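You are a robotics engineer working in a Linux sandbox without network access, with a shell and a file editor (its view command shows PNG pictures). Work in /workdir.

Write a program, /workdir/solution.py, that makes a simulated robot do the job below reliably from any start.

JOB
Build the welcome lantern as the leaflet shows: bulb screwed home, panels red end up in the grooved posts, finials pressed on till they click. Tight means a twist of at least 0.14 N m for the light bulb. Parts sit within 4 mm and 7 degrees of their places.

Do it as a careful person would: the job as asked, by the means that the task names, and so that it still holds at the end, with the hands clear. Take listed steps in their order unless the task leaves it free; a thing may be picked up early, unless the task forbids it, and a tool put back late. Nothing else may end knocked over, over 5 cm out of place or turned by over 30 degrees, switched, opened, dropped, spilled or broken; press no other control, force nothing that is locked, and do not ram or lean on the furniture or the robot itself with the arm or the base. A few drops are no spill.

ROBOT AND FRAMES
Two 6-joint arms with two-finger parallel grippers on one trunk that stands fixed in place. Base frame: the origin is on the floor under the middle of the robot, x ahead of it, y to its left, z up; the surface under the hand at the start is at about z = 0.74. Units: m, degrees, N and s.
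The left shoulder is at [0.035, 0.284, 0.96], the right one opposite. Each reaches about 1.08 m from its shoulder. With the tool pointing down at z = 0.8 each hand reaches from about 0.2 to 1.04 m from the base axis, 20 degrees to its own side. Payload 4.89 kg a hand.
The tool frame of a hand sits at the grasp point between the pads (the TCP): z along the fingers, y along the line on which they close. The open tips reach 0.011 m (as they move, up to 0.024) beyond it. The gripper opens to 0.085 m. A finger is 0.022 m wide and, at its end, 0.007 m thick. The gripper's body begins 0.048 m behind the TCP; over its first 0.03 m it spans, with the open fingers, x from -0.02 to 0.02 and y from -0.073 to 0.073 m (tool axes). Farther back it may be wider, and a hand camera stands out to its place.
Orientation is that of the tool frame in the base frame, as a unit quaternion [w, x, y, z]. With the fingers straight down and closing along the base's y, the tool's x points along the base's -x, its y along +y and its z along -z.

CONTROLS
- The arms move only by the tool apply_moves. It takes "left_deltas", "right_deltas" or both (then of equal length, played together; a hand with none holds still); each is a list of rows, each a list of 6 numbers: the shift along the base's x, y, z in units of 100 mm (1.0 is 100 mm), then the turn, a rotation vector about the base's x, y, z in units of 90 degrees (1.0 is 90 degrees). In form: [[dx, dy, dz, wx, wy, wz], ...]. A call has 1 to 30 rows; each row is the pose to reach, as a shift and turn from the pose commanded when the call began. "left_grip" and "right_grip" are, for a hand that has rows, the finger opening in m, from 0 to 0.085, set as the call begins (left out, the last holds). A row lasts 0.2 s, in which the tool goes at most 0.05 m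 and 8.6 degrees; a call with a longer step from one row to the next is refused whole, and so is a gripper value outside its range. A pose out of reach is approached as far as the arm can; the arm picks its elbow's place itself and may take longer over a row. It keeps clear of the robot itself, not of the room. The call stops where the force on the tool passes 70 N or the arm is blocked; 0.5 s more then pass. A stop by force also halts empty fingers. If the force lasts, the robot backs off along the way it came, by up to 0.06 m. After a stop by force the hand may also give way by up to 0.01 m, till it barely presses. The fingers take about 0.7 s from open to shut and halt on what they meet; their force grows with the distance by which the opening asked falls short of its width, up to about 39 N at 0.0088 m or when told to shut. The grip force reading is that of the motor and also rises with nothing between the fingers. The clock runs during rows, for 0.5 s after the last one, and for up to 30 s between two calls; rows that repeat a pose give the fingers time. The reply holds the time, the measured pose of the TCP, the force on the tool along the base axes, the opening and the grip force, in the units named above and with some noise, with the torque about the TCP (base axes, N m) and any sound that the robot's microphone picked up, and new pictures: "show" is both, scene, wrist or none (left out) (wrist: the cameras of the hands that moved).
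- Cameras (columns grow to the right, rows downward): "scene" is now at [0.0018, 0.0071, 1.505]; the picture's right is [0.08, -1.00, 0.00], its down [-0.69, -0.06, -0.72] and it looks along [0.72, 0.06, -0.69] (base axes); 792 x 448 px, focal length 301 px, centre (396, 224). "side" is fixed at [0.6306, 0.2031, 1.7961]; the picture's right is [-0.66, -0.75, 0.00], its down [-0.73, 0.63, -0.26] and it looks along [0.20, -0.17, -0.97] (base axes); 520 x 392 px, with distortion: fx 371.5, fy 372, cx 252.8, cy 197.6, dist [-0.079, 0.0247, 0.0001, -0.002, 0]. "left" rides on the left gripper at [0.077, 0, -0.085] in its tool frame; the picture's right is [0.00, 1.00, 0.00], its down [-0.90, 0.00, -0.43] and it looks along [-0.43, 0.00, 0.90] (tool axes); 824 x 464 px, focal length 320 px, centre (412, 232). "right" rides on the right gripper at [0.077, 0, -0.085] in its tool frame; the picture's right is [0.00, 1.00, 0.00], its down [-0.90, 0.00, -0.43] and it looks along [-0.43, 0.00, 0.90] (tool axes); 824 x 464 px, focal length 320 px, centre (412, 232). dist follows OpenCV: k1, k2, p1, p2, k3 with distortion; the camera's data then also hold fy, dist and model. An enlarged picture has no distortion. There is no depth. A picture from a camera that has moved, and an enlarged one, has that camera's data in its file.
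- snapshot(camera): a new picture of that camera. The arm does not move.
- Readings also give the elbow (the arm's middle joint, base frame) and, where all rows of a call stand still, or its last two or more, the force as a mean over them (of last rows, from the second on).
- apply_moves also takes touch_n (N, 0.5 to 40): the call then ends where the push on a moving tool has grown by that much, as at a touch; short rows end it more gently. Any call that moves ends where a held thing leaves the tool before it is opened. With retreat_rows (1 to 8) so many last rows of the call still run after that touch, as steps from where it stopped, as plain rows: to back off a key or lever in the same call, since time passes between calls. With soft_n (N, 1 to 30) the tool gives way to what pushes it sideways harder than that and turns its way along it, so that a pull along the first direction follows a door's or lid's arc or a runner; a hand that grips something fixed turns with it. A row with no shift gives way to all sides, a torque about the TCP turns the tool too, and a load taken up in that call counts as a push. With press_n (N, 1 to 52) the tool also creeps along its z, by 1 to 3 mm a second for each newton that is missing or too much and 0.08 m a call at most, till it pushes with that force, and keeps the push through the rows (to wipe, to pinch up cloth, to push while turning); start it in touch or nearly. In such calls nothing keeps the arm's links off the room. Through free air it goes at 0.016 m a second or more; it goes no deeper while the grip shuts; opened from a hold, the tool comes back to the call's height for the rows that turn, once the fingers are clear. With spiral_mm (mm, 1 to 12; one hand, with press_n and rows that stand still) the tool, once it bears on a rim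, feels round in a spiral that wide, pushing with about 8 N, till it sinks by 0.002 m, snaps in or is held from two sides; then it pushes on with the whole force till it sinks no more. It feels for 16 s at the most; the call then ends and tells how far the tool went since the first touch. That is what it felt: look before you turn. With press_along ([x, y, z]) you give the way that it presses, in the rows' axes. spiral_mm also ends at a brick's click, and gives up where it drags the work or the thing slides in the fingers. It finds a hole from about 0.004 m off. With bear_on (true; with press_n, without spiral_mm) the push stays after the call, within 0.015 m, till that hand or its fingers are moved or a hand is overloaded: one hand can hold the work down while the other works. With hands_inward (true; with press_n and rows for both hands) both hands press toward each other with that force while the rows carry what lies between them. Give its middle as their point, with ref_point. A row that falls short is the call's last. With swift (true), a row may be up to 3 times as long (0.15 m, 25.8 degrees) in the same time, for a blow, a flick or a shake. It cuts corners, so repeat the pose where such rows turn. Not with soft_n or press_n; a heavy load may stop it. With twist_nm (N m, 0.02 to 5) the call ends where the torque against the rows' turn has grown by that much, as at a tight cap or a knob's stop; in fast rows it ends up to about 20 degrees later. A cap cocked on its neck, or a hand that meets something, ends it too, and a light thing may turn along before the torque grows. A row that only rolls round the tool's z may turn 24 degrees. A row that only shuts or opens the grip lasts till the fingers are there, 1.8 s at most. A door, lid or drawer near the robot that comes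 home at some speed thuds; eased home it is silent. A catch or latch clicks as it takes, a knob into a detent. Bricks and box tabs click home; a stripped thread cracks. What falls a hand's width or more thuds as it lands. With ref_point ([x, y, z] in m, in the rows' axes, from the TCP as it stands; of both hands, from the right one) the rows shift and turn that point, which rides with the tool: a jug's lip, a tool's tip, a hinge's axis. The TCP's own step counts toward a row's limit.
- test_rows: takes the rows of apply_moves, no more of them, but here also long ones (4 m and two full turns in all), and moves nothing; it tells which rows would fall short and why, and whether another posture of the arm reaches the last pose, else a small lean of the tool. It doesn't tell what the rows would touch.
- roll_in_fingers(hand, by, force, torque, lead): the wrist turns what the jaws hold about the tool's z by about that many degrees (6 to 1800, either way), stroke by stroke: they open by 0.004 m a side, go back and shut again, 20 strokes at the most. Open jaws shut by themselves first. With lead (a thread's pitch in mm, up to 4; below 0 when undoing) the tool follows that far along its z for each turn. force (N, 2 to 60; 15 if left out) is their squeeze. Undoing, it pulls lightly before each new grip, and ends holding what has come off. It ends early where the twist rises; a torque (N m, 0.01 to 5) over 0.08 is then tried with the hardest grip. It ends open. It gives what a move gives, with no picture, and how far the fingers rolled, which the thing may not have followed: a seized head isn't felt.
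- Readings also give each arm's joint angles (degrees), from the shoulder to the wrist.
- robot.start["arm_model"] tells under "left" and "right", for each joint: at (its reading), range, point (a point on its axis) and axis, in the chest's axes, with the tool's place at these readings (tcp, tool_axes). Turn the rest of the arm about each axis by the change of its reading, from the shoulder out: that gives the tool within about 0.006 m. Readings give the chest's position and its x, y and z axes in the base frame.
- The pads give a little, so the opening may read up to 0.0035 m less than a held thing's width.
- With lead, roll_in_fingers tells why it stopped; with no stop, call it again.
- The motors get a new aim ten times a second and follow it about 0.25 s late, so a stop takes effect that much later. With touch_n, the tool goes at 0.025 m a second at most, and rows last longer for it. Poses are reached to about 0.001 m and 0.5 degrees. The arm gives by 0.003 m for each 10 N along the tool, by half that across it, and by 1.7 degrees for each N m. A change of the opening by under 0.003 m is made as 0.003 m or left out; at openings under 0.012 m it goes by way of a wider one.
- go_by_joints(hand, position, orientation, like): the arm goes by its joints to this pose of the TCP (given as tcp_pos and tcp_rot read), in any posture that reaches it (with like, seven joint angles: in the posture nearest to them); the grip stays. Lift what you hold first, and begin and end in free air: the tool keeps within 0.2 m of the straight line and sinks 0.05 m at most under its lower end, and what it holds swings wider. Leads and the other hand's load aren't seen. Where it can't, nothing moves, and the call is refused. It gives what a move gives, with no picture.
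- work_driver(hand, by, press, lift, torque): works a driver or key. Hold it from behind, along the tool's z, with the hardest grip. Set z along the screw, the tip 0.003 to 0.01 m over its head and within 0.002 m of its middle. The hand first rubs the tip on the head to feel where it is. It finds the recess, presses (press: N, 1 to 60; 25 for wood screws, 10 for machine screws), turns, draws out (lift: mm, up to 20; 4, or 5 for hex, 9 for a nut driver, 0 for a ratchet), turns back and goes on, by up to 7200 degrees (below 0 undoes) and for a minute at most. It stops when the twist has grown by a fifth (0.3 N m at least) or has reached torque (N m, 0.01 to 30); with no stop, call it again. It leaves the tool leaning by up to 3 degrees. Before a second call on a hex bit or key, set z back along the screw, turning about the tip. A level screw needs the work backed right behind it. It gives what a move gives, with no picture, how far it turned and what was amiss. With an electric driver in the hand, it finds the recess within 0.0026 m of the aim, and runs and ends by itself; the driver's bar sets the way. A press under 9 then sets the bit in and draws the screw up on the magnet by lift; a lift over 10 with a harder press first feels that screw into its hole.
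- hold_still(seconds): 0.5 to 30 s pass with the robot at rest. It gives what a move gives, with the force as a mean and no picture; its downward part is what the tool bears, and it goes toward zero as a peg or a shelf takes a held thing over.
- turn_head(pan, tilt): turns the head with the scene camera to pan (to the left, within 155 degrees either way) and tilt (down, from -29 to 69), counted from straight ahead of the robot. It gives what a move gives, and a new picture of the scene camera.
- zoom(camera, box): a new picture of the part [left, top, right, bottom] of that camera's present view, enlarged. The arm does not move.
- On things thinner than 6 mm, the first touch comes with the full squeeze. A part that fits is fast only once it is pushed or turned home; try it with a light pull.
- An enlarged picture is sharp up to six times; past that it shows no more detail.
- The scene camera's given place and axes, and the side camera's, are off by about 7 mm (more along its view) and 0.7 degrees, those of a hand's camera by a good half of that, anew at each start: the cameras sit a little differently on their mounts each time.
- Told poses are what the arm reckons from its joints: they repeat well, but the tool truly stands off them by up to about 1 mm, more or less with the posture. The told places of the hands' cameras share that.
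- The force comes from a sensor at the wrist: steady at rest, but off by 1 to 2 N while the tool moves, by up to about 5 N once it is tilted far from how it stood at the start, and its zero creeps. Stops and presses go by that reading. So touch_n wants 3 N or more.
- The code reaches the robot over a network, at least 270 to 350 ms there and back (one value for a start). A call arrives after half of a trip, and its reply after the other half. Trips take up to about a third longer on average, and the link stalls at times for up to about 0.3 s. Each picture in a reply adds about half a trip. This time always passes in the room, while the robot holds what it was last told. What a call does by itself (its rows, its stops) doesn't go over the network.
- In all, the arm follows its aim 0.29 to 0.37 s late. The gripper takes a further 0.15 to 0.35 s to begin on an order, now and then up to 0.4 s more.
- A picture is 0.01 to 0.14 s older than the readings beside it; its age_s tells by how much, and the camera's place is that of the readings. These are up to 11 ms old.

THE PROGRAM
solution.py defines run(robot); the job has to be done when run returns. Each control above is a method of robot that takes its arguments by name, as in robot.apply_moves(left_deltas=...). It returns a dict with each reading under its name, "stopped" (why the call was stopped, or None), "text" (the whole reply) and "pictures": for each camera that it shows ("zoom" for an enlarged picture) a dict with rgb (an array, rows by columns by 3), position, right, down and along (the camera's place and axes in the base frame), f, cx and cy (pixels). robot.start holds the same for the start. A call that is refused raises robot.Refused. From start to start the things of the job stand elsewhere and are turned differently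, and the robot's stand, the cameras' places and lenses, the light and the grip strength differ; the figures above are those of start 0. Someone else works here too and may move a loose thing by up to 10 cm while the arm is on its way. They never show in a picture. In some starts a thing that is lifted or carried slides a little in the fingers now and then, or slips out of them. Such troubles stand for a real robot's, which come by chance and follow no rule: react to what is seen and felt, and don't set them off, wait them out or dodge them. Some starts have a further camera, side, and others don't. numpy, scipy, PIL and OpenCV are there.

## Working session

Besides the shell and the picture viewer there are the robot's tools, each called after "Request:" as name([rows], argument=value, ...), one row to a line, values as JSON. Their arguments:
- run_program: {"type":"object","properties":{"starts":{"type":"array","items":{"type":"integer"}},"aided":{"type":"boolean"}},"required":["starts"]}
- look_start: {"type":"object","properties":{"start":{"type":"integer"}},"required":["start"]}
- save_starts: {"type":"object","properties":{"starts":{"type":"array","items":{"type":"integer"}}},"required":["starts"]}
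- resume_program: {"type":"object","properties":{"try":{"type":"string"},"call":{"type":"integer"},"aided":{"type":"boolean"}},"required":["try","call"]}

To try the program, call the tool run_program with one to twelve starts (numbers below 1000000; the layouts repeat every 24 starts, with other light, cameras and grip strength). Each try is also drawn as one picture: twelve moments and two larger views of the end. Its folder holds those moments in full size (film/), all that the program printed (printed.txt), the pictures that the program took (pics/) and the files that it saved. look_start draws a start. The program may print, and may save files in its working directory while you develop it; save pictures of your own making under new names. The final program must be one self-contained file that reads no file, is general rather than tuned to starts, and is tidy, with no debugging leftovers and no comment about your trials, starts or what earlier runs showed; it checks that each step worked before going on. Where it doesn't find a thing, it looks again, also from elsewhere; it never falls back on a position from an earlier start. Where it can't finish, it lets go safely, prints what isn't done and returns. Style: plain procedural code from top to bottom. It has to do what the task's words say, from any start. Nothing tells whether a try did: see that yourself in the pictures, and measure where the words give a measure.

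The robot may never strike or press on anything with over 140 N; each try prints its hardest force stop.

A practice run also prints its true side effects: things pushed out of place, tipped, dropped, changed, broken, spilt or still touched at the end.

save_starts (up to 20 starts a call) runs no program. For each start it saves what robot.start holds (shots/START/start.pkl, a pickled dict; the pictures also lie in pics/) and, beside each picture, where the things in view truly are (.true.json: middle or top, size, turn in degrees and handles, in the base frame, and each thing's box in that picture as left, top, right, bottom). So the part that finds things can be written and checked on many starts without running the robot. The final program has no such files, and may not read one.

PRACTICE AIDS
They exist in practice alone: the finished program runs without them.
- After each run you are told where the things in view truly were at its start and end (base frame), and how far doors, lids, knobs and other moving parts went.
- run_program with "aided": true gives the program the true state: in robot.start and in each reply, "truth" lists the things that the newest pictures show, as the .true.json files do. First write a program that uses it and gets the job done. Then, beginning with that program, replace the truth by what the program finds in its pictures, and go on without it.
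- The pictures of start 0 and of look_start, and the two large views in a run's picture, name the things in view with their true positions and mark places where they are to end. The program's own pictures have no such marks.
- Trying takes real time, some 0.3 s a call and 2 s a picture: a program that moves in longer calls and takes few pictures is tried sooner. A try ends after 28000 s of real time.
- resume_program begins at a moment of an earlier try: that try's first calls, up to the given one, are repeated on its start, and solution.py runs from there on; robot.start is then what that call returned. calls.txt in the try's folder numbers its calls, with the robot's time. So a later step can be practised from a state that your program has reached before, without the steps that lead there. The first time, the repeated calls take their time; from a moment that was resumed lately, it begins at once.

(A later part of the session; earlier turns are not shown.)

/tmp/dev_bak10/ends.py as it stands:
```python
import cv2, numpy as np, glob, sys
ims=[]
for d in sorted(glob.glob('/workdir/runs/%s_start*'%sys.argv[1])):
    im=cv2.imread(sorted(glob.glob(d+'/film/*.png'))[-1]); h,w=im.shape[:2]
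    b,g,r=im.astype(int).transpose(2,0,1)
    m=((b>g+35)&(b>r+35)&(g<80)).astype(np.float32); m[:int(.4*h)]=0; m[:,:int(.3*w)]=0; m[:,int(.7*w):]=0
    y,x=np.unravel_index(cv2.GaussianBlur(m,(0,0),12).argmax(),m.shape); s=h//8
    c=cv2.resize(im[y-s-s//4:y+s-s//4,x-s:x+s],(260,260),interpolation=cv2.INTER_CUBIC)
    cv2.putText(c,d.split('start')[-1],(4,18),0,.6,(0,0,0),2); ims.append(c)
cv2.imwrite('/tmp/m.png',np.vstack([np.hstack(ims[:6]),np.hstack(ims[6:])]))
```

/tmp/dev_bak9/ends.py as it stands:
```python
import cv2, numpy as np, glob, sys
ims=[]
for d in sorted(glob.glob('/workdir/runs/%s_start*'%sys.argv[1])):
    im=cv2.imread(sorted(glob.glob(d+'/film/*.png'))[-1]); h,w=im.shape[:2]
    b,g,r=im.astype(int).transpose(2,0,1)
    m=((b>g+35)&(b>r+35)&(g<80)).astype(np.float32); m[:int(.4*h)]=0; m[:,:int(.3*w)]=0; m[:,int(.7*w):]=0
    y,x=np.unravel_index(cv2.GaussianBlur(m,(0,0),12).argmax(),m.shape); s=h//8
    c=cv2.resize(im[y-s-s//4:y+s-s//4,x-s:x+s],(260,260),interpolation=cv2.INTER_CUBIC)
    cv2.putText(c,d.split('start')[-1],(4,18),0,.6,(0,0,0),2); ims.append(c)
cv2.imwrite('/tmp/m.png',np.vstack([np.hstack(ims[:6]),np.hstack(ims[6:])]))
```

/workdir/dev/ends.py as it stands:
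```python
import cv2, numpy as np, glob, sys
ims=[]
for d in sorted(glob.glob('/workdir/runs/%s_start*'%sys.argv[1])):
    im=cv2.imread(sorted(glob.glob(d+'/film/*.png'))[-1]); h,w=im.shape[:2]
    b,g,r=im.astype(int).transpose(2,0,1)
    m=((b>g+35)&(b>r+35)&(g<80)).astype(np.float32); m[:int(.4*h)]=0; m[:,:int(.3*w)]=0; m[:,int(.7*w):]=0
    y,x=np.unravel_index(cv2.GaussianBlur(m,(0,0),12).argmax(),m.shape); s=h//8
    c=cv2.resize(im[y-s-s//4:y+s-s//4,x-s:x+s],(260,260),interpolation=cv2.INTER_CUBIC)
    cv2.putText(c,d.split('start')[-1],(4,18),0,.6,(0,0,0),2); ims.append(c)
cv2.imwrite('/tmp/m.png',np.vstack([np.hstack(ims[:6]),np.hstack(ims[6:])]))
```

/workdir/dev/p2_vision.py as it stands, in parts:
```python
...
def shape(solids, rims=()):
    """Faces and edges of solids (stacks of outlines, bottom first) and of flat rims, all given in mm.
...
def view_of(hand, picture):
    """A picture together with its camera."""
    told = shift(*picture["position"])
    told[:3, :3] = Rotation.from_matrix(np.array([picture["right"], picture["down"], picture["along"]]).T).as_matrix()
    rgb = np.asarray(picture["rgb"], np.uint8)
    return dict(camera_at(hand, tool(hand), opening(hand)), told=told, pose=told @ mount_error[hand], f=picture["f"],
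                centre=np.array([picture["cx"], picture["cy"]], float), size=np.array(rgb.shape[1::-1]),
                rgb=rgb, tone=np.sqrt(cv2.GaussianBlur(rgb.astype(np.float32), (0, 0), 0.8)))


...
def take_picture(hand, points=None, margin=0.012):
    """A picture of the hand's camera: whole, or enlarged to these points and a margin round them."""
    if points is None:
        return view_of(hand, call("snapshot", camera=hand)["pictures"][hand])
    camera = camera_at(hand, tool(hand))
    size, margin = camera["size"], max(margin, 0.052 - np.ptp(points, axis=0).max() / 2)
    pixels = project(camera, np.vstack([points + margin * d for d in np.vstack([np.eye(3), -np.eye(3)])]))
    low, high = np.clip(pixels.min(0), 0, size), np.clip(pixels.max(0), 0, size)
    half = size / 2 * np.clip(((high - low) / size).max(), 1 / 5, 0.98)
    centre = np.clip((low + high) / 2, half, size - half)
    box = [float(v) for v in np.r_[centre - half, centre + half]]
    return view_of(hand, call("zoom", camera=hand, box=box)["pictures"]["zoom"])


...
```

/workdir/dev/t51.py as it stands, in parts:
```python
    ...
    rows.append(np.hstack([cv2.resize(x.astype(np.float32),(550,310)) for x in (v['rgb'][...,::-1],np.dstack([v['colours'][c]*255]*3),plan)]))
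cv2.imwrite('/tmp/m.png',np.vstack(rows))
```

```bash
cd /workdir && cat dev/p5_handling.py
```

```text
# ---------------------------------------------------------------- choosing grips

STANDOFF = shift(z=-0.045)
SPINS = [turn(Z, a) for a in range(0, 360, 15)]
QUARTERS = [turn(Z, a) for a in range(0, 360, 90)]
# Round parts: the point that the pads take. Others: all such points, as poses with z toward the hand, and their costs.
GRIP_POINT = {"base": (0, 0, 0.016), "ring": (0, 0, 0.007), "bulb": (0, 0, 0), "finial": (0, 0, 0.016)}
HOLDS = {
    "post": [(shift(z=-depth) @ Q, 25 * (depth - 0.02)) for depth in (0.02, 0.045, 0.07, 0.1) for Q in QUARTERS],
    "panel": [(shift(z=-0.064) @ turn(Y, a) @ shift(x, 0, half - 0.012) @ Q, 25 * abs(x))
              for a, half in ((0, 0.064), (90, 0.049), (180, 0.064), (270, 0.049))
              for x in (0, -0.025, 0.025) for Q in QUARTERS[::2]],
    "frame": [(R @ shift(x, -0.0585, -0.004) @ Q, 25 * abs(x))
              for R in QUARTERS for x in (0, -0.018, 0.018) for Q in QUARTERS[::2]],
}
# How far the fingers may reach below the point that they take, and how far the tool may lean.
UNDERREACH = {"base": 0.012, "ring": 0.005, "bulb": 0.013, "post": 0.008, "panel": 0.012, "frame": 0.0032,
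              "finial": 0.0078}
STEEPEST = {"post": 92, "panel": 98}
# How far a part is lifted to come free, and how high over its place it is lined up.
LIFT = {"post": 0.025, "panel": 0.03}
HOVER = {"ring": 0.038, "bulb": 0.02, "post": 0.027, "panel": 0.156, "frame": 0.03, "finial": 0.021}
# How far from its final height a part may be when it counts as put in.
SEATED = {"ring": 0.004, "bulb": 0.005, "post": 0.004, "panel": 0.004, "frame": 0.004, "finial": 0.007}
# Where a part is aimed, beside its measured place, in one attempt after the other.
AIMS = [(0, 0), (0, 0), (0.0008, 0), (0, 0.0008), (-0.0008, 0), (0, -0.0008), (0, 0)]
# For each place in the lantern, the poses in which a part may sit there, in the base's own frame.
PLACES = {
    "ring": [SPINS],
    "bulb": [[shift(z=0.068) @ S for S in SPINS]],
    "post": [[Q @ shift(-0.055, -0.055, 0.13)] for Q in QUARTERS],
    "panel": [[Q @ shift(0, -0.055, 0.128) @ S for S in QUARTERS[::2]] for Q in QUARTERS],
    "frame": [[shift(z=0.138) @ Q for Q in QUARTERS]],
    "finial": [[Q @ shift(-0.055, -0.055, 0.138) @ S for S in SPINS] for Q in QUARTERS],
}


def gap_for(name):
    return WIDTH[kind_of(name)] + (0.014 if kind_of(name) in ("finial", "post") else 0.02)


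def grips_for(name, T, askew=False):
    """Tool poses that hold the part at T, and a cost for each. With askew it may sit slanted or off centre."""
    kind = kind_of(name)
    tilts = np.arange(-120, 121, 7.5) if kind == "post" else np.arange(-60, 61, 7.5)
    if kind in HOLDS:
        choices = [(T @ H @ pointing(0, tilt), cost + min(abs(tilt) / 60, 1) ** 2)
                   for H, cost in HOLDS[kind] for tilt in tilts]
    else:
        point, axis = apply(T, GRIP_POINT[kind]), T[:3, 2]
        along = heading(axis) if 20 < lean(T) < 160 else 0
        choices = [at(point, pointing(along + yaw, tilt)) for yaw in range(0, 360, 15) for tilt in tilts]
        limit = {"finial": 1.1, "bulb": 0.5, "ring": 0.35}.get(kind, 0.1) if askew else 0.1
        offsets = lattice((0, -0.006, 0.006), [0], (0, -0.005)) if askew else [(0, 0, 0)]
        choices = [(G @ shift(*offset), 2 * slant + (0.7 < slant < 0.99) + 200 * np.linalg.norm(offset))
                   for G in choices if (slant := abs(G[:3, 1] @ axis)) < limit for offset in offsets]
    grips, costs = map(np.array, zip(*choices))
    lowest = 0.011 * (abs(grips[:, 2, 0]) + abs(grips[:, 2, 2]))
    raised = np.maximum(lowest - np.minimum(UNDERREACH[kind], grips[:, 2, 3] - TABLE - 0.003), 0)
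    grips[:, :3, 3] += raised[:, None] * unit(Z - grips[:, 2:3, 1] * grips[:, :3, 1])
    grips = grips @ shift(z=0.011 - fingertip(WIDTH[kind] - 0.002))
    if kind in ("bulb", "finial") and lean(T) > 30:
        costs = costs + ((grips @ turn(Y, -38))[:, :3, 2] @ T[:3, 2]) ** 4
    for G in bad_grips:
        alike = (np.linalg.norm(grips[:, :3, 3] - G[:3, 3], axis=1) < 0.012) & (grips[:, :3, 2] @ G[:3, 2] > 0.98)
        costs = costs + 1.5 * (alike & (abs(grips[:, :3, 1] @ G[:3, 1]) > 0.9))
    body = gripper_balls(gap_for(name))
    body = body[body[:, 2] < -0.04]
    clear = (distance_to(placed(grips, body[:, :3]), name, T) - body[:, 3]).min(1) > 0.002
    return grips[clear], costs[clear]


def strain(hand, T, steepest=62):
    """How awkward tool poses are for the arm; infinite where they are out of its reach."""
    Q = posture(hand, T)
    stretch, swing, roll = np.hypot(Q[:, 1], Q[:, 2]), np.degrees(Q[:, 4]), np.degrees(Q[:, 5])
    tilt = lean(np.reshape(T, (-1, 4, 4)) @ DOWN)
    cost = (tilt / 45) ** 2 + (np.maximum(stretch - 0.76, 0) / 0.045) ** 2 + (swing / 70) ** 4 + (roll / 170) ** 4
    cost += 2 * rise(SIDE[hand] * swing, 50, 56)
    return np.where(within_reach(Q) & (tilt < steepest), cost, np.inf)


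def crowding(hand, T, width, ignore):
    """A cost for how close the hand comes to things at these poses, open and on its way in."""
    room = np.min([clearance(hand, posture(hand, U), width, ignore, grazing=True, other=parked(OTHER[hand]))
                   for U in (T, T @ shift(z=-0.025))], 0)
    return np.where(room > 0.0008, (np.maximum(0.009 - room, 0) / 0.004) ** 2, np.inf)


def awkwardness(hand, T, width, ignore, steepest=62):
    """Strain and crowding together."""
    costs = strain(hand, T, steepest)
    costs[np.isfinite(costs)] += crowding(hand, T[np.isfinite(costs)], width, ignore)
    return costs


def choose(name, goals, hover, askew=False, hands=tuple(SIDE)):
    """The best hand, grip and goal (its index) for taking a part to one of the goals, given as (pose, cost)."""
    if not goals:
        return None
    kind, best = kind_of(name), (np.inf, None)
    poses, extra = map(np.array, zip(*goals))
    for hand in hands:
        # A part may have turned a little in the fingers, so the tool may lean more once it is held.
        steepest = STEEPEST.get(kind, 72 if hand in held else 62)
        if hand in held:
            grips, costs, T = tool(hand)[None], np.zeros(1), tool(hand) @ held[hand][1]
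        else:
            T = things[name]
            grips, costs = grips_for(name, T, askew)
            costs = costs + sum(weight * strain(hand, poses, steepest) for weight, poses in (
                (1, grips), (0.05, grips @ STANDOFF), (0.05, shift(z=LIFT.get(kind, 0.015)) @ grips)))
            costs += 2 * max(-SIDE[hand] * T[1, 3], 0)
            grips, costs = grips[costs < np.inf], costs[costs < np.inf]
            if len(grips):
                costs += crowding(hand, grips, gap_for(name), [name, "spacer"] if kind == "frame" else [name])
        cheapest = np.argsort(costs)[:min(np.isfinite(costs).sum(), 400)]
        grips, costs = grips[cheapest], costs[cheapest]
        if not len(grips):
            continue
        ends = (poses[None] @ inv(T) @ grips[:, None]).reshape(-1, 4, 4)
        total = (costs[:, None] + extra).ravel() + sum(strain(hand, shift(z=z) @ ends, steepest) for z in (0, hover)) / 2
        order = np.argsort(total)
        for batch in np.array_split(order[:min(np.isfinite(total).sum(), 2000)], 10):
            if len(batch) and total[batch[0]] < best[0]:
                ignore = [name, "base"] if kind == "ring" else [name]
                cost = total[batch] + crowding(hand, ends[batch], gap_for(name), ignore)
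                if cost.min() < best[0]:
                    k = batch[cost.argmin()]
                    best = (cost.min(), (hand, grips[k // len(poses)], k % len(poses)))
    return best[1]


# ---------------------------------------------------------------- picking up and putting down

def pick_up(hand, name, grip):
    """From the standoff: closes the fingers on the part and lifts it."""
    kind = kind_of(name)
    near = grip @ shift(z=-0.02)
    touched = straight(hand, near, 0.008, touch_n=6)
    if not touched:
        settle(hand, near)
        touched = straight(hand, grip, 0.004, touch_n=6)
    if touched: log('   touched', (inv(grip) @ tool(hand))[:3, 3].round(4), force(hand)) #D
    if touched and apart(tool(hand), grip)[0] < 0.0035:
        touched = straight(hand, shift(z=0.0015) @ tool(hand))
    if not touched:
        set_grip(hand, 0)
    log('   closed on', name, opening(hand), now[hand + '_grip_force'], force(hand), 'off', (inv(grip) @ tool(hand))[:3, 3].round(4)); now['t grip'] = now['t'] #D
    if touched or not 0.6 * WIDTH[kind] < opening(hand) < WIDTH[kind] + (0.008 if kind == "finial" else 0.002):
        bad_grips.append(grip)
        set_grip(hand, gap_for(name))
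        straight(hand, grip @ STANDOFF)
        raise Trouble(f"the fingers did not close on the {kind}")
    T = things.pop(name)
    now.update({"taken from": T, "held width": WIDTH[kind]})
    held[hand] = (name, shift(*(inv(tool(hand)) @ grip)[:3, 3] * [1, 0, 1]) @ inv(grip) @ T)
    straight(hand, shift(z=LIFT.get(kind, 0.015)) @ tool(hand), 0.006)


def nearer_hand(name):
    return min(SIDE, key=lambda hand: np.linalg.norm(things[name][:3, 3] - shoulder(hand)))


def take(name, goals, hover, askew=False):
    """Goes to a part, measures it and picks it up. Returns the hand, or None if no grip leads to a goal."""
    plan = choose(name, goals(), hover, askew)
    hand = plan[0] if plan else nearer_hand(name)
    for _ in SIDE:
        views = inspect(hand, name)
        if name == "bulb" and things[name][2, 3] < TABLE + 0.005:
            raise Trouble("the bulb stands on its head, where it cannot be taken safely")
        plan = choose(name, goals(), hover, askew, [hand]) or choose(name, goals(), hover, askew, [OTHER[hand]])
        if plan is None or plan[0] == hand:
            break
        hand = plan[0]
    if plan is None:
        return None
    park(OTHER[hand])
    travel(hand, plan[1] @ STANDOFF, gap_for(name))
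    views.append(take_picture(hand, extent(name, things[name])))
    examine(name, views)
    grip = min(grips_for(name, things[name], askew)[0], key=lambda G: np.dot(apart(G, plan[1]), (1, 0.002)))
    log('   grip', name, hand, fmt(grip @ DOWN), np.round(apart(grip, plan[1]), 4)) #D
    distance, angle = apart(grip, plan[1])
    if distance > 0.012 or angle > 15:
        raise Trouble(f"the {kind_of(name)} has moved")
    straight(hand, grip @ STANDOFF)
    pick_up(hand, name, grip)
    return hand


def let_go(hand):
    name, grip = held.pop(hand)
    things[name] = tool(hand) @ grip
    set_grip(hand, gap_for(name))
    straight(hand, tool(hand) @ STANDOFF, 0.008)


def lower(hand, goal):
    """Lowers the hand till it touches; returns how far above the goal that is."""
    if tool(hand)[2, 3] - goal[2, 3] > 0.035:
        if straight(hand, shift(z=0.01) @ goal, 0.005, rest=0, touch_n=5):
            return tool(hand)[2, 3] - goal[2, 3]
    straight(hand, shift(z=-0.004) @ goal, 0.002, touch_n=4)
    return tool(hand)[2, 3] - goal[2, 3]


def free_spots(name, near, room):
    """Places on the table with that much room round them, nearest to the given point first."""
    grid = np.array([(x, y, TABLE + 0.01) for x in np.arange(0.58, 0.9, 0.01) for y in np.arange(-0.6, 0.61, 0.01)])
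    grid = grid[(inland(grid) > (0.07 if name == "base" else 0.11)) & (distance_to_things(grid, [name]) > room)]
    return sorted(grid * [1, 1, 0] + TABLE * Z, key=lambda p: np.linalg.norm(p[:2] - near[:2]))


def set_down(hand, goals, leeway=1.0):
    """Puts what the hand holds at one of the goals, unless it touches down higher than the leeway allows."""
    name = held[hand][0]
    plan = choose(name, goals, 0.015, hands=[hand])
    if plan is None:
        raise Trouble(f"there is no place to put the {kind_of(name)} down")
    P = goals[plan[2]][0]
    above = shift(z=0.025 if name == "base" else 0.015) @ P @ inv(held[hand][1])
    travel(hand, above)
    left = lower(hand, P @ inv(held[hand][1]))
    log('   set down', name, fmt(P), 'left', round(left, 4)) #D
    if left > leeway:
        straight(hand, shift(z=0.01) @ above, 0.006)
        raise Trouble(f"something lies under the {kind_of(name)}")
    let_go(hand)
    things[name] = P


def open_places(name, rest, avoid):
    """Goals at which a part rests in the open, away from the points to avoid, its top toward the nearer shoulder."""
    kind, goals = kind_of(name), []
    rolls = QUARTERS[::2] if lean(rest) == 0 or kind == "panel" else QUARTERS if kind == "post" else SPINS
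    for hand in SIDE:
        spots = free_spots(name, np.array([0.7, 0.3 * SIDE[hand]]), 0.1 if kind in HOLDS else 0.06)
        for spot in itertools.islice((p for p in spots if np.linalg.norm(avoid - p, axis=1).min() > 0.06), 1):
            facing = heading(shoulder(hand) - spot)
            goals += [(shift(*spot) @ turn(Z, facing + a) @ rest @ S, bool(lean(rest)) * (a / 35) ** 2)
                      for a in range(-90, 91, 15) for S in rolls]
    return goals


def caught_in_frame(name):
    """Whether a small part lies in the window of the loose frame."""
    if name not in small_loose_parts() or "frame" not in things or "frame" in mounted:
        return False
    x, y, z = middle(name, inv(things["frame"]) @ things[name])
    return max(abs(x), abs(y)) < 0.045 and z < 0.012


def lay_aside(name, avoid):
    """Lays a loose part in the open. If it cannot be taken, it is freed from the frame or pushed toward the open."""
    rests = {"frame": RESTING["frame"][1:], "finial": RESTING["finial"]}.get(kind_of(name), RESTING[kind_of(name)][:1])
    goals = [goal for rest in rests for goal in open_places(name, rest, avoid)]
    hand = take(name, lambda: goals, 0.015, askew=True)
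    if hand is not None:
        set_down(hand, goals)
    elif caught_in_frame(name):
        lay_aside("frame", avoid)
    else:
        shove(name)


def put_back(hand):
    """Puts a held part where it came from, or in the open. A post does not go back into its narrow hole."""
    name = held[hand][0]
    kind, lantern = kind_of(name), extent("base", now["base was"])
    bad_grips.append(now["taken from"] @ inv(held[hand][1]))
    standing = shift(z=-extent(name, UPRIGHT)[:, 2].min())
    goals = [(P, cost + 10) for P, cost in open_places(name, standing, lantern)]
    if lean(RESTING[kind][0]):
        goals += [(P, cost + 3) for P, cost in open_places(name, RESTING[kind][0], lantern)]
    set_down(hand, goals + [(now["taken from"], 0)] * (kind != "post"))


def free_places(kind):
    taken = {slot for name, (slot, _) in mounted.items() if kind_of(name) == kind}
    return [(slot, T) for slot, poses in enumerate(PLACES[kind]) if slot not in taken for T in poses]


def bring_over(hand, places):
    """Brings the held part over the place, of those given as (pose, cost), that suits its seat in the fingers best."""
    name, grip = held[hand]
    kind = kind_of(name)
    park(OTHER[hand])
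    goals = [(things["base"] @ T, cost) for T, cost in places]
    slack = shift(z=0.0035 if kind == "finial" else 0)
    stay = [np.dot(apart(shift(z=HOVER[kind]) @ P, tool(hand) @ grip), (1, 0.001)) < 0.06 for P, _ in goals]
    plan = choose(name, [(slack @ P, cost - 2 * close) for (P, cost), close in zip(goals, stay)], HOVER[kind], hands=[hand])
    if plan is None:
        raise Trouble(f"the {kind} cannot be brought to its place")
    travel(hand, shift(z=HOVER[kind]) @ goals[plan[2]][0] @ inv(grip))
    return places[plan[2]][0]


def insert(hand, places):
    """Brings the held part to one of these places in the lantern and lets it go there."""
    name = held[hand][0]
    kind = kind_of(name)
    above = shift(z=HOVER[kind])
    place = bring_over(hand, places)
    for x, y in AIMS:
        for moves in range(3):
            if apart(tool(OTHER[hand]), parked(OTHER[hand]))[0] < 0.02:
                watch(hand)
            measure_held(hand)
            aim = shift(x, y) @ things["base"] @ place @ inv(held[hand][1])
            distance, angle = apart(tool(hand), above @ aim)
            if distance < 0.005 and angle < 3 * (1 + moves):
                break
            place = bring_over(hand, places)
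        else:
            continue
        for _ in range(2):
            try:
                straight(hand, above @ aim, 0.005)
                settle(hand, above @ aim)
                left = lower(hand, aim)
                break
            except InTheWay:
                straight(hand, above @ aim, 0.005)
                park(OTHER[hand])
                left = 1
        log('   lowered', name, 'left', round(left, 4), force(hand), 'side', ((tool(hand)[:3, 3] - aim[:3, 3]) * 1000).round(1)) #D
        if left < (0.006 if kind == "finial" else 0.003):
            let_go(hand)
            things[name] = shift(z=max(-left, 0)) @ things[name]
            return
        straight(hand, above @ aim, 0.005)
    raise Trouble(f"the {kind} does not go into its place")


def seat_of(name):
    """The free place in the lantern in which the part sits, as (slot, pose in the base's frame), or None."""
    kind = kind_of(name)
    for slot, place in free_places(kind):
        offset, angle = difference(things["base"] @ place, things[name])
        if np.linalg.norm(offset[:2]) < 0.003 and abs(offset[2]) < SEATED[kind] and np.linalg.norm(angle) < 9:
            return slot, place
    return None


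def check_standing(hand, name):
    """Looks whether a part is where it was let go."""
    points = extent(name, things[name])
    views = [take_picture(h, points) for h in SIDE if h == hand or apart(tool(h), parked(h))[0] > 0.02]
    for view in views:
        del view["around"][name]
    fits = [refine(name, things[name], [view], UPRIGHT, (0.001, 0.001, 0.0005, 1, 1, 1), (10, 6, 3, 3)) for view in views]
    for view, fit in zip(views, fits): note('seated ' + name, view['hand'], view, [(name, fit[0])], fit[1]) #D
    T, share = max(fits, key=lambda fit: fit[1])
    if share < 0.5 or apart(T, things[name])[0] > 0.004:
        del things[name]
        raise Trouble(f"the {kind_of(name)} does not sit in its place")


def note_if_seated(name):
    """Counts the part as mounted if it sits in a free place of the lantern."""
    seat = seat_of(name)
    if seat:
        mounted[name] = seat
        place_base(things["base"])
    return bool(seat)


def mount(name):
    """Puts a part into the lantern. Where no grip leads there, it is first put where it can be taken better."""
    kind = kind_of(name)
    lantern = extent("base", things["base"])
    if tries[name] > 3 and caught_in_frame(name):
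        return lay_aside("frame", lantern)
    if seat_of(name):
        inspect(nearer_hand(name), name)
        if note_if_seated(name):
            return
    places, stopgaps = [(T, 0) for _, T in free_places(kind)], []
    if kind == "post":
        # The far corners come first, so that no post has to be carried over another.
        places = [(T, 15 * (0.7 - apart(things["base"] @ T, things["post rack"])[0])) for T, _ in places]
        # If need be a post goes in with its grooves wrong, to be taken anew and turned.
        stopgaps = [(T @ Q, cost + 4) for T, cost in places for Q in QUARTERS[1:]]
    aims = places + stopgaps * int(lean(things[name]) > 15)
    hand = take(name, lambda: [(things["base"] @ T, cost) for T, cost in aims], HOVER[kind])
    if hand is None:
        return rescue_panel(name) if kind == "panel" else lay_aside(name, lantern)
    insert(hand, places + stopgaps)
    check_standing(hand, name)
    note_if_seated(name)
```

```bash
cd /workdir && ls runs/056_start204/pics | grep -E '^(27[0-9]|28[0-9]|29[0-9]|30[0-9]|31[0-9])_.*png' | tr '\n' ' '; python3 - <<'E'
import glob, json, cv2, numpy as np
fs=[f for f in sorted(glob.glob('/workdir/runs/056_start204/pics/*.png')) if 284<=int(f.split('/')[-1][:3])<=316]
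ims=[]
for f in fs:
    j=json.load(open(f[:-4]+'.json'))
    print(f.split('/')[-1], np.round(j.get('position'),3))
    im=cv2.imread(f); h,w=im.shape[:2]; s=min(520/w,330/h); im=cv2.resize(im,None,fx=s,fy=s); c=np.zeros((330,520,3),np.uint8); c[:im.shape[0],:im.shape[1]]=im
    cv2.putText(c,f.split('/')[-1],(5,20),0,0.6,(0,255,255),2); ims.append(c)
while len(ims)%3: ims.append(ims[0]*0)
cv2.imwrite('/tmp/m.png',np.vstack([np.hstack(ims[i:i+3]) for i in range(0,len(ims),3)]))
E
```

```text
270_zoom.png 273_zoom.png 284_zoom.png 285_zoom.png 286_zoom.png 287_zoom.png 294_zoom.png 295_zoom.png 298_zoom.png 300_zoom.png 302_zoom.png 314_zoom.png 315_zoom.png 316_zoom.png 317_zoom.png 284_zoom.png [ 0.541 -0.26   1.037]
285_zoom.png [ 0.7   -0.057  1.007]
286_zoom.png [ 0.541 -0.26   1.037]
287_zoom.png [ 0.7   -0.057  1.007]
294_zoom.png [ 0.696 -0.057  1.025]
295_zoom.png [ 0.541 -0.26   1.037]
298_zoom.png [0.88  0.213 1.107]
300_zoom.png [0.738 0.383 1.002]
302_zoom.png [0.802 0.225 1.017]
314_zoom.png [ 0.434 -0.14   0.969]
315_zoom.png [0.741 0.141 1.007]
316_zoom.png [ 0.434 -0.14   0.969]
```

```bash
cd /workdir && cat runs/056_start204/pics/284_zoom.json; python3 - <<'E'
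import glob, json, cv2, numpy as np
calls=[l.split() for l in open('/workdir/runs/056_start204/calls.txt')]
pc=[c for c in calls if c[3] in('zoom','snapshot','turn_head')]
fs=sorted(glob.glob('/workdir/runs/056_start204/pics/*.png'),key=lambda f:int(f.split('/')[-1].split('_')[0]))
fs=[f for f in fs if not f.split('/')[-1].startswith('000')]
print(len(pc),len(fs))
ims=[]
for c,f in zip(pc,fs):
    if 286<=int(c[0])<=315:
        j=json.load(open(f[:-4]+'.json'))
        print(c,f.split('/')[-1], np.round(j.get('position'),3))
        im=cv2.imread(f); h,w=im.shape[:2]; s=min(520/w,330/h); im=cv2.resize(im,None,fx=s,fy=s); k=np.zeros((330,520,3),np.uint8); k[:im.shape[0],:im.shape[1]]=im
        cv2.putText(k,c[0]+' '+f.split('/')[-1],(5,20),0,0.6,(0,255,255),2); ims.append(k)
while len(ims)%3: ims.append(ims[0]*0)
cv2.imwrite('/tmp/m.png',np.vstack([np.hstack(ims[i:i+3]) for i in range(0,len(ims),3)]))
E
```

```text
{"position": [0.5414, -0.2601, 1.0373], "right": [-0.7626, 0.6469, -0.0023], "down": [0.2272, 0.2711, 0.9353], "along": [0.6057, 0.7127, -0.3537], "f": 948.8, "cx": 517.1, "cy": 378.7, "age_s": 0.041}231 231
['286', '822.0', 's', 'zoom'] 330_zoom.png [ 0.874 -0.216  1.071]
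['288', '826.7', 's', 'zoom'] 332_zoom.png [ 0.815 -0.065  1.015]
['290', '831.6', 's', 'zoom'] 334_zoom.png [ 0.798 -0.248  1.003]
['304', '864.6', 's', 'snapshot'] 348_left.png [0.582 0.38  1.211]
['306', '870.9', 's', 'snapshot'] 351_left.png [0.928 0.319 1.185]
['308', '877.2', 's', 'snapshot'] 353_left.png [0.607 0.081 1.219]
['311', '886.3', 's', 'snapshot'] 356_right.png [ 0.62  -0.421  1.211]
['313', '892.6', 's', 'snapshot'] 358_right.png [ 0.946 -0.36   1.187]
['315', '898.9', 's', 'snapshot'] 360_right.png [ 0.619 -0.089  1.227]
```

```bash
cd /workdir && grep -n "^def " dev/p1_core.py | cut -c1-140; sed -n '/^def play/,$p' dev/p1_core.py
```

```text
51:def unit(v):
55:def shift(x=0.0, y=0.0, z=0.0):
61:def turn(axis, degrees=1.0):
67:def at(point, T):
74:def apply(T, points):
78:def placed(poses, points):
82:def difference(A, B):
87:def apart(A, B):
91:def heading(v):
95:def lean(T):
100:def wrap(angle, period=360):
104:def rise(values, low, high):
112:def pointing(yaw=0.0, tilt=0.0):
119:def shoulder(hand):
123:def posture(hand, T):
139:def wrist_bend(Q):
146:def within_reach(Q, span=ARM_SPAN):
154:def arm_links(hand, Q):
173:def fingertip(width):
179:def gripper_balls(width):
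218:def kind_of(name):
222:def small_loose_parts():
226:def bulk_balls(name, T):
235:def distance_to(points, name, T):
243:def distance_to_things(points, ignore=()):
252:def inland(points):
257:def distance_to_table(points):
261:def parked(hand):
265:def arm_balls(hand, T, width=0.085):
271:def clearance(hand, Q, width, ignore=(), load=None, grazing=False, other=None):
295:def call(control, **arguments):
308:def tool(hand):
315:def opening(hand):
319:def note_slip(hand):
331:def play(hand, poses, grip=None, **options):
351:def between(A, B, step):
358:def straight(hand, goal, step=0.02, rest=1, grip=None, **options):
363:def settle(hand, goal):
372:def set_grip(hand, width):
376:def hazard(points):
382:def through(*corners):
388:def ways_out(hand, q, width, load):
401:def route(hand, goal, width):
445:def travel(hand, goal, grip=None):
470:def park(hand):
def play(hand, poses, grip=None, **options):
    """Runs through these poses, one a row. Returns why the robot stopped early, or None."""
    for first in range(0, len(poses), 30):
        start = tool(hand)
        steps = [difference(start, T) for T in poses[first:first + 30]]
        arguments = {hand + "_deltas": [[float(v) for v in np.r_[d * 10, w / 90]] for d, w in steps]}
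        if grip is not None and first == 0:
            arguments[hand + "_grip"] = float(grip)
        stopped = call("apply_moves", **arguments, **options)["stopped"]
        for holder in list(held):
            if "left the tool" in (stopped or "") or opening(holder) < now["held width"] / 2:
                log('SLIP', held[holder][0], 'at', fmt(tool(holder) @ held[holder][1]), 'after', round(now['t'] - now['t grip'], 1), 's') #D
                note_slip(holder)
        if "would meet the other arm" in now["text"]:
            raise InTheWay("the arms are in each other's way")
        if stopped:
            return stopped
    return None


def between(A, B, step):
    """Poses from A to B, at most step and 6 degrees apart."""
    d, w = difference(A, B)
    n = int(max(np.linalg.norm(d) / step, np.linalg.norm(w) / 6)) + 1
    return [at(A[:3, 3] + d * k / n, turn(w, k / n) @ A) for k in range(1, n + 1)]


def straight(hand, goal, step=0.02, rest=1, grip=None, **options):
    """A straight move with rows of at most that length, then some rows of rest."""
    return play(hand, between(tool(hand), goal, step) + [goal] * rest, grip, **options)


def settle(hand, goal):
    """Takes up what the arm still lacks of a pose in free air."""
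    for _ in range(3):
        distance, angle = apart(tool(hand), goal)
        if distance < 0.0003 and angle < 0.15:
            return
        straight(hand, goal)


def set_grip(hand, width):
    play(hand, [tool(hand)] * 4, width)


def hazard(points):
    """How bad it would be to lose a load at these points: high up, near the table's edge or over the lantern's opening."""
    inward = abs(apply(inv(things["base"]), points)[..., :2]).max(-1) if "base" in things else 1
    return 10 * (points[..., 2] - TABLE) + 30 * rise(-inland(points), -0.14, 0) ** 2 + 6 * rise(-inward, -0.065, -0.045)


def through(*corners):
    """Postures in small steps from one of these to the next."""
    return np.vstack([np.linspace(p, q, int(np.max(abs(q - p) * [70, 100, 100, 25, 25, 15])) + 2)
                      for p, q in zip(corners, corners[1:])])


def ways_out(hand, q, width, load):
    """Short ways from a posture into the open: straight on, or after a step aside, raised, and then to some side."""
    def via(q, up, pan=0.0, back=0.0):
        height = min(q[2] + up, 0.6)
        return np.r_[q[0] + pan, min(max(q[1] - back, 0.25), np.sqrt(ARM_SPAN ** 2 - height ** 2)), height, q[3:]]

    near = np.array([via(q, 0.01, pan, back) for pan in (0, -0.04, 0.04) for back in (0, -0.03, 0.03)])
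    aside = near[clearance(hand, near, width, load=load, grazing=True).argmax()]
    sides = [(0, 0), (0, 0.12)] if load is None else list(itertools.product((0, -0.12, 0.12), (0, -0.08, 0.08)))
    return [through(q, p, via(p, up), via(p, up, *side))
            for p in (q, aside) for up in (0, 0.02, 0.05, 0.09, 0.15, 0.23, 0.32) for side in sides]


def route(hand, goal, width):
    """Postures along a short free way to the goal; with a load, along the one with the least hazard."""
    first, last = posture(hand, tool(hand))[0], posture(hand, goal)[0]
    load = bulk_balls(*held[hand]) if hand in held else None
    ends = clearance(hand, np.array([first, last]), width, load=load)
    centre = np.zeros((1, 3)) if load is None else load[:, :3].mean(0, keepdims=True)

    def cost(path):
        weights = 1 if load is None else 1 + hazard(path[..., 1:, :])
        return (np.linalg.norm(np.diff(path, axis=-2), axis=-1) * weights).sum(-1)

    def shortfall(Q):
        path = arm_links(hand, Q)[0][:, :3, 3]
        wanted = np.minimum(ends[0] + 0.3 * np.linalg.norm(path - tool(hand)[:3, 3], axis=1),
                            ends[1] + 0.3 * np.linalg.norm(path - goal[:3, 3], axis=1))
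        room = clearance(hand, Q, width, load=load)
        if wrist_bend(Q).max() > 271 or room.min() < min(0.008, ends.min() - 0.001):
            return np.inf
        return max((np.minimum(wanted - 0.003, 0.03) - room).max(), 0)

    legs = [ways_out(hand, q, width, load) for q in (first, last)]
    leaving, arriving = [[placed(arm_links(hand, Q)[0], centre)[:, 0] for Q in ways] for ways in legs]
    crossings = np.linspace(np.array([path[-1] for path in leaving])[:, None], [path[-1] for path in arriving], 9, axis=2)
    costs = cost(crossings) + np.add.outer([1.2 * cost(path) for path in leaving], [1.2 * cost(path) for path in arriving])
    if load is not None:
        lower_half = min(np.ptp(apply(T, load[:, :3])[:, 2]) for T in (tool(hand), goal)) / 2
        costs += 2 * (distance_to_things(crossings[:, :, 1:-1] - lower_half * Z) < 0.03).any(2)
    leg_shortfall = functools.cache(lambda end, k: shortfall(legs[end][k]))
    best, offered, checks = (np.inf, None), 0, 0
    for i, j in zip(*np.unravel_index(np.argsort(costs, axis=None, kind="stable"), costs.shape)):
        offered += leg_shortfall(0, i) < best[0] and leg_shortfall(1, j) < best[0]
        # The longer the search lasts, the more of the ways on offer are passed over.
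        if offered > checks + checks ** 2 // 60:
            crossing, checks = through(legs[0][i][-1], legs[1][j][-1]), checks + 1
            worst = max(shortfall(crossing[::2]), leg_shortfall(0, i), leg_shortfall(1, j))
            if worst < best[0]:
                best = (worst, np.vstack([legs[0][i], crossing, legs[1][j][::-1]]))
        if best[0] == 0:
            break
    if best[1] is None:
        raise Trouble("no free way for the " + hand + " hand")
    return best[1]


def travel(hand, goal, grip=None):
    """Takes the hand through free air to a pose; more slowly with a load that is heavy, or would roll far if it fell."""
    step = 0.02 if hand in held and kind_of(held[hand][0]) in ("base", "bulb", "finial") else 0.036
    if not within_reach(posture(hand, goal), ARM_SPAN + 0.005)[0]:
        raise Trouble("a pose is out of reach")
    poses = np.concatenate([[tool(hand)], arm_links(hand, route(hand, goal, max(opening(hand), grip or 0)))[0]])
    pieces = [difference(A, B) for A, B in zip(poses, poses[1:])]
    clock = np.cumsum([0] + [max(np.linalg.norm(d) / step, np.linalg.norm(w) / 7.5, 1e-6) for d, w in pieces])
    ease = [0.3, 0.9] if clock[-1] > 2 else []
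    times = np.linspace(sum(ease[1:]), clock[-1] - sum(ease[1:]), int(clock[-1] - 2 * sum(ease[1:])) + 2)[1:]
    rows = []
    for t in ease + list(times) + [clock[-1] - e for e in ease[:1]]:
        k = min(np.searchsorted(clock, t, side="right"), len(pieces)) - 1
        part = (t - clock[k]) / (clock[k + 1] - clock[k])
        rows.append(at(poses[k][:3, 3] + pieces[k][0] * part, turn(pieces[k][1], part) @ poses[k]))
    stopped = play(hand, rows + [goal] * 2, grip)
    distance, angle = apart(tool(hand), goal)
    if stopped:
        raise Trouble(f"the {hand} hand did not arrive: {stopped}")
    if distance > 0.008 or angle > 3:
        if distance < 0.06 and apart(goal, parked(hand))[0] > 0.1:
            barred.append(posture(hand, goal)[0])
        raise Trouble(f"the {hand} hand fell short of its goal")


def park(hand):
    if apart(tool(hand), parked(hand))[0] > 0.02:
        travel(hand, parked(hand))
```

View /tmp/m.png

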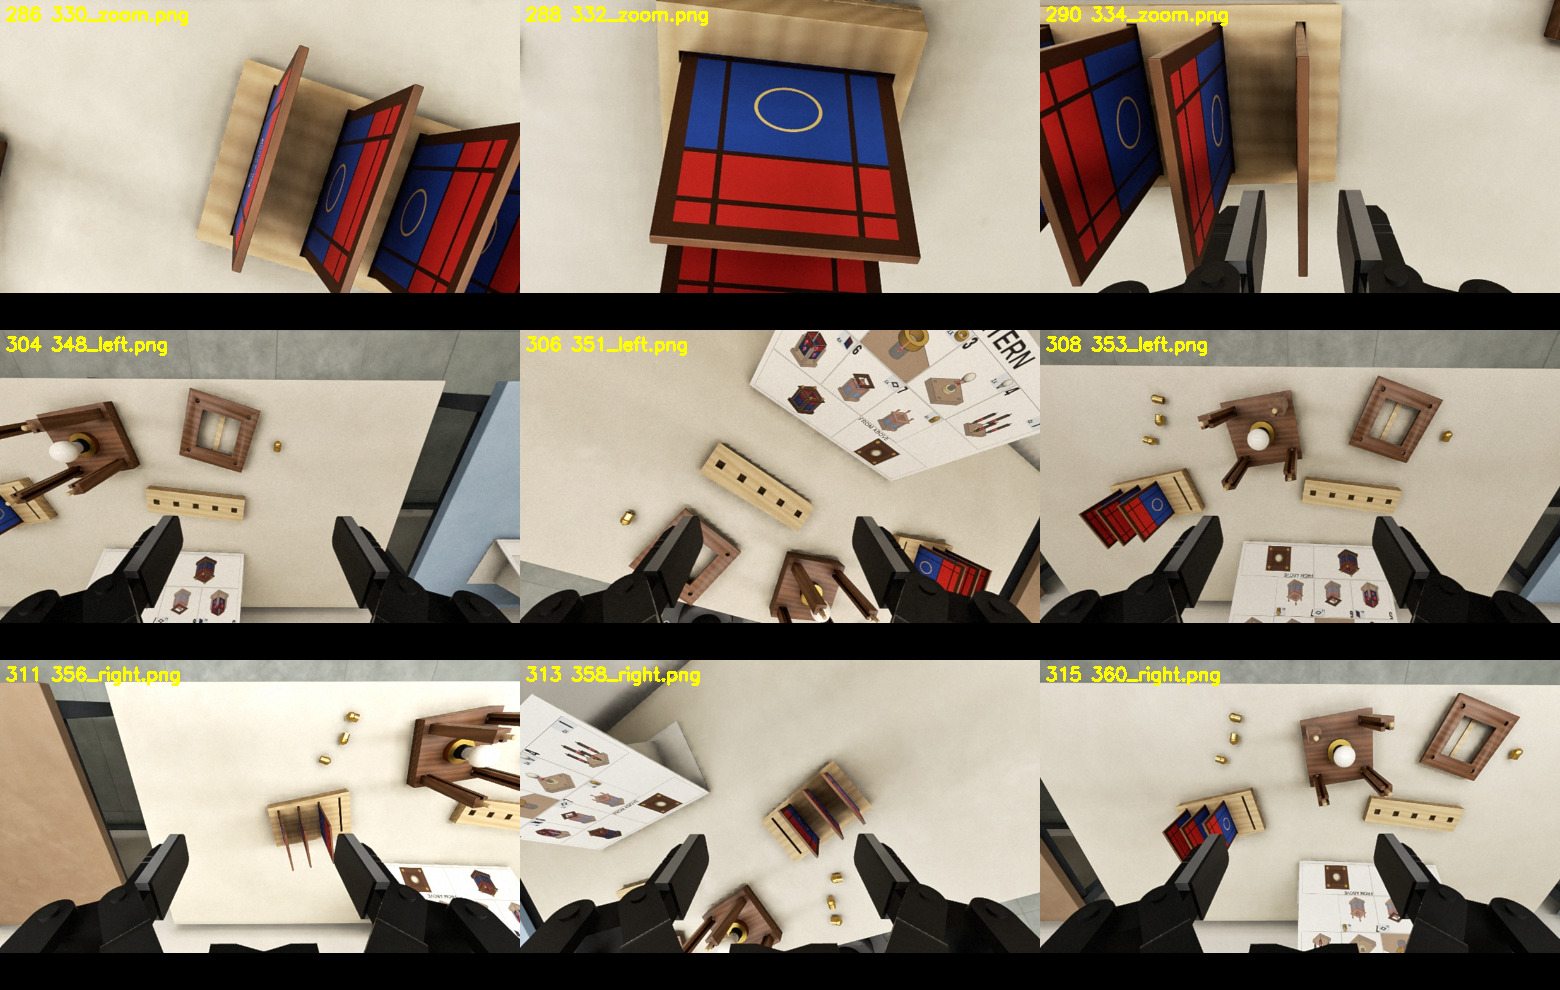

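```bash
cd /workdir; python3 dev/ends.py 056; cp /tmp/m.png /tmp/ends.png; python3 - <<'E'
import glob, json, cv2, numpy as np
calls=[l.split() for l in open('/workdir/runs/056_start204/calls.txt')]
pc=[c for c in calls if c[3] in('zoom','snapshot','turn_head')]
fs=sorted(glob.glob('/workdir/runs/056_start204/pics/*.png'),key=lambda f:int(f.split('/')[-1].split('_')[0]))
fs=[f for f in fs if not f.split('/')[-1].startswith('000')]
ims=[]
sel=[(c,f) for c,f in zip(pc,fs) if c[3]=='zoom'][-9:]
for c,f in sel:
        j=json.load(open(f[:-4]+'.json'))
        print(c,f.split('/')[-1], np.round(j.get('position'),3))
        im=cv2.imread(f); h,w=im.shape[:2]; s=min(520/w,300/h); im=cv2.resize(im,None,fx=s,fy=s); k=np.zeros((300,520,3),np.uint8); k[:im.shape[0],:im.shape[1]]=im
        cv2.putText(k,c[0]+' '+f.split('/')[-1],(5,20),0,0.6,(0,255,255),2); ims.append(k)
while len(ims)%3: ims.append(ims[0]*0)
cv2.imwrite('/tmp/m.png',np.vstack([np.hstack(ims[i:i+3]) for i in range(0,len(ims),3)]))
E
```

```text
['639', '1895.7', 's', 'zoom'] 698_zoom.png [0.7   0.056 1.124]
['641', '1901.1', 's', 'zoom'] 700_zoom.png [ 0.702 -0.109  1.066]
['643', '1907.3', 's', 'zoom'] 702_zoom.png [0.58  0.033 1.019]
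['670', '1993.6', 's', 'zoom'] 729_zoom.png [0.7   0.054 1.124]
['672', '1998.8', 's', 'zoom'] 732_zoom.png [0.645 0.208 1.068]
['674', '2004.8', 's', 'zoom'] 734_zoom.png [0.633 0.043 1.044]
['701', '2090.0', 's', 'zoom'] 761_zoom.png [0.7   0.054 1.124]
['703', '2095.3', 's', 'zoom'] 763_zoom.png [0.646 0.209 1.067]
['705', '2101.7', 's', 'zoom'] 765_zoom.png [0.686 0.052 1.076]
```

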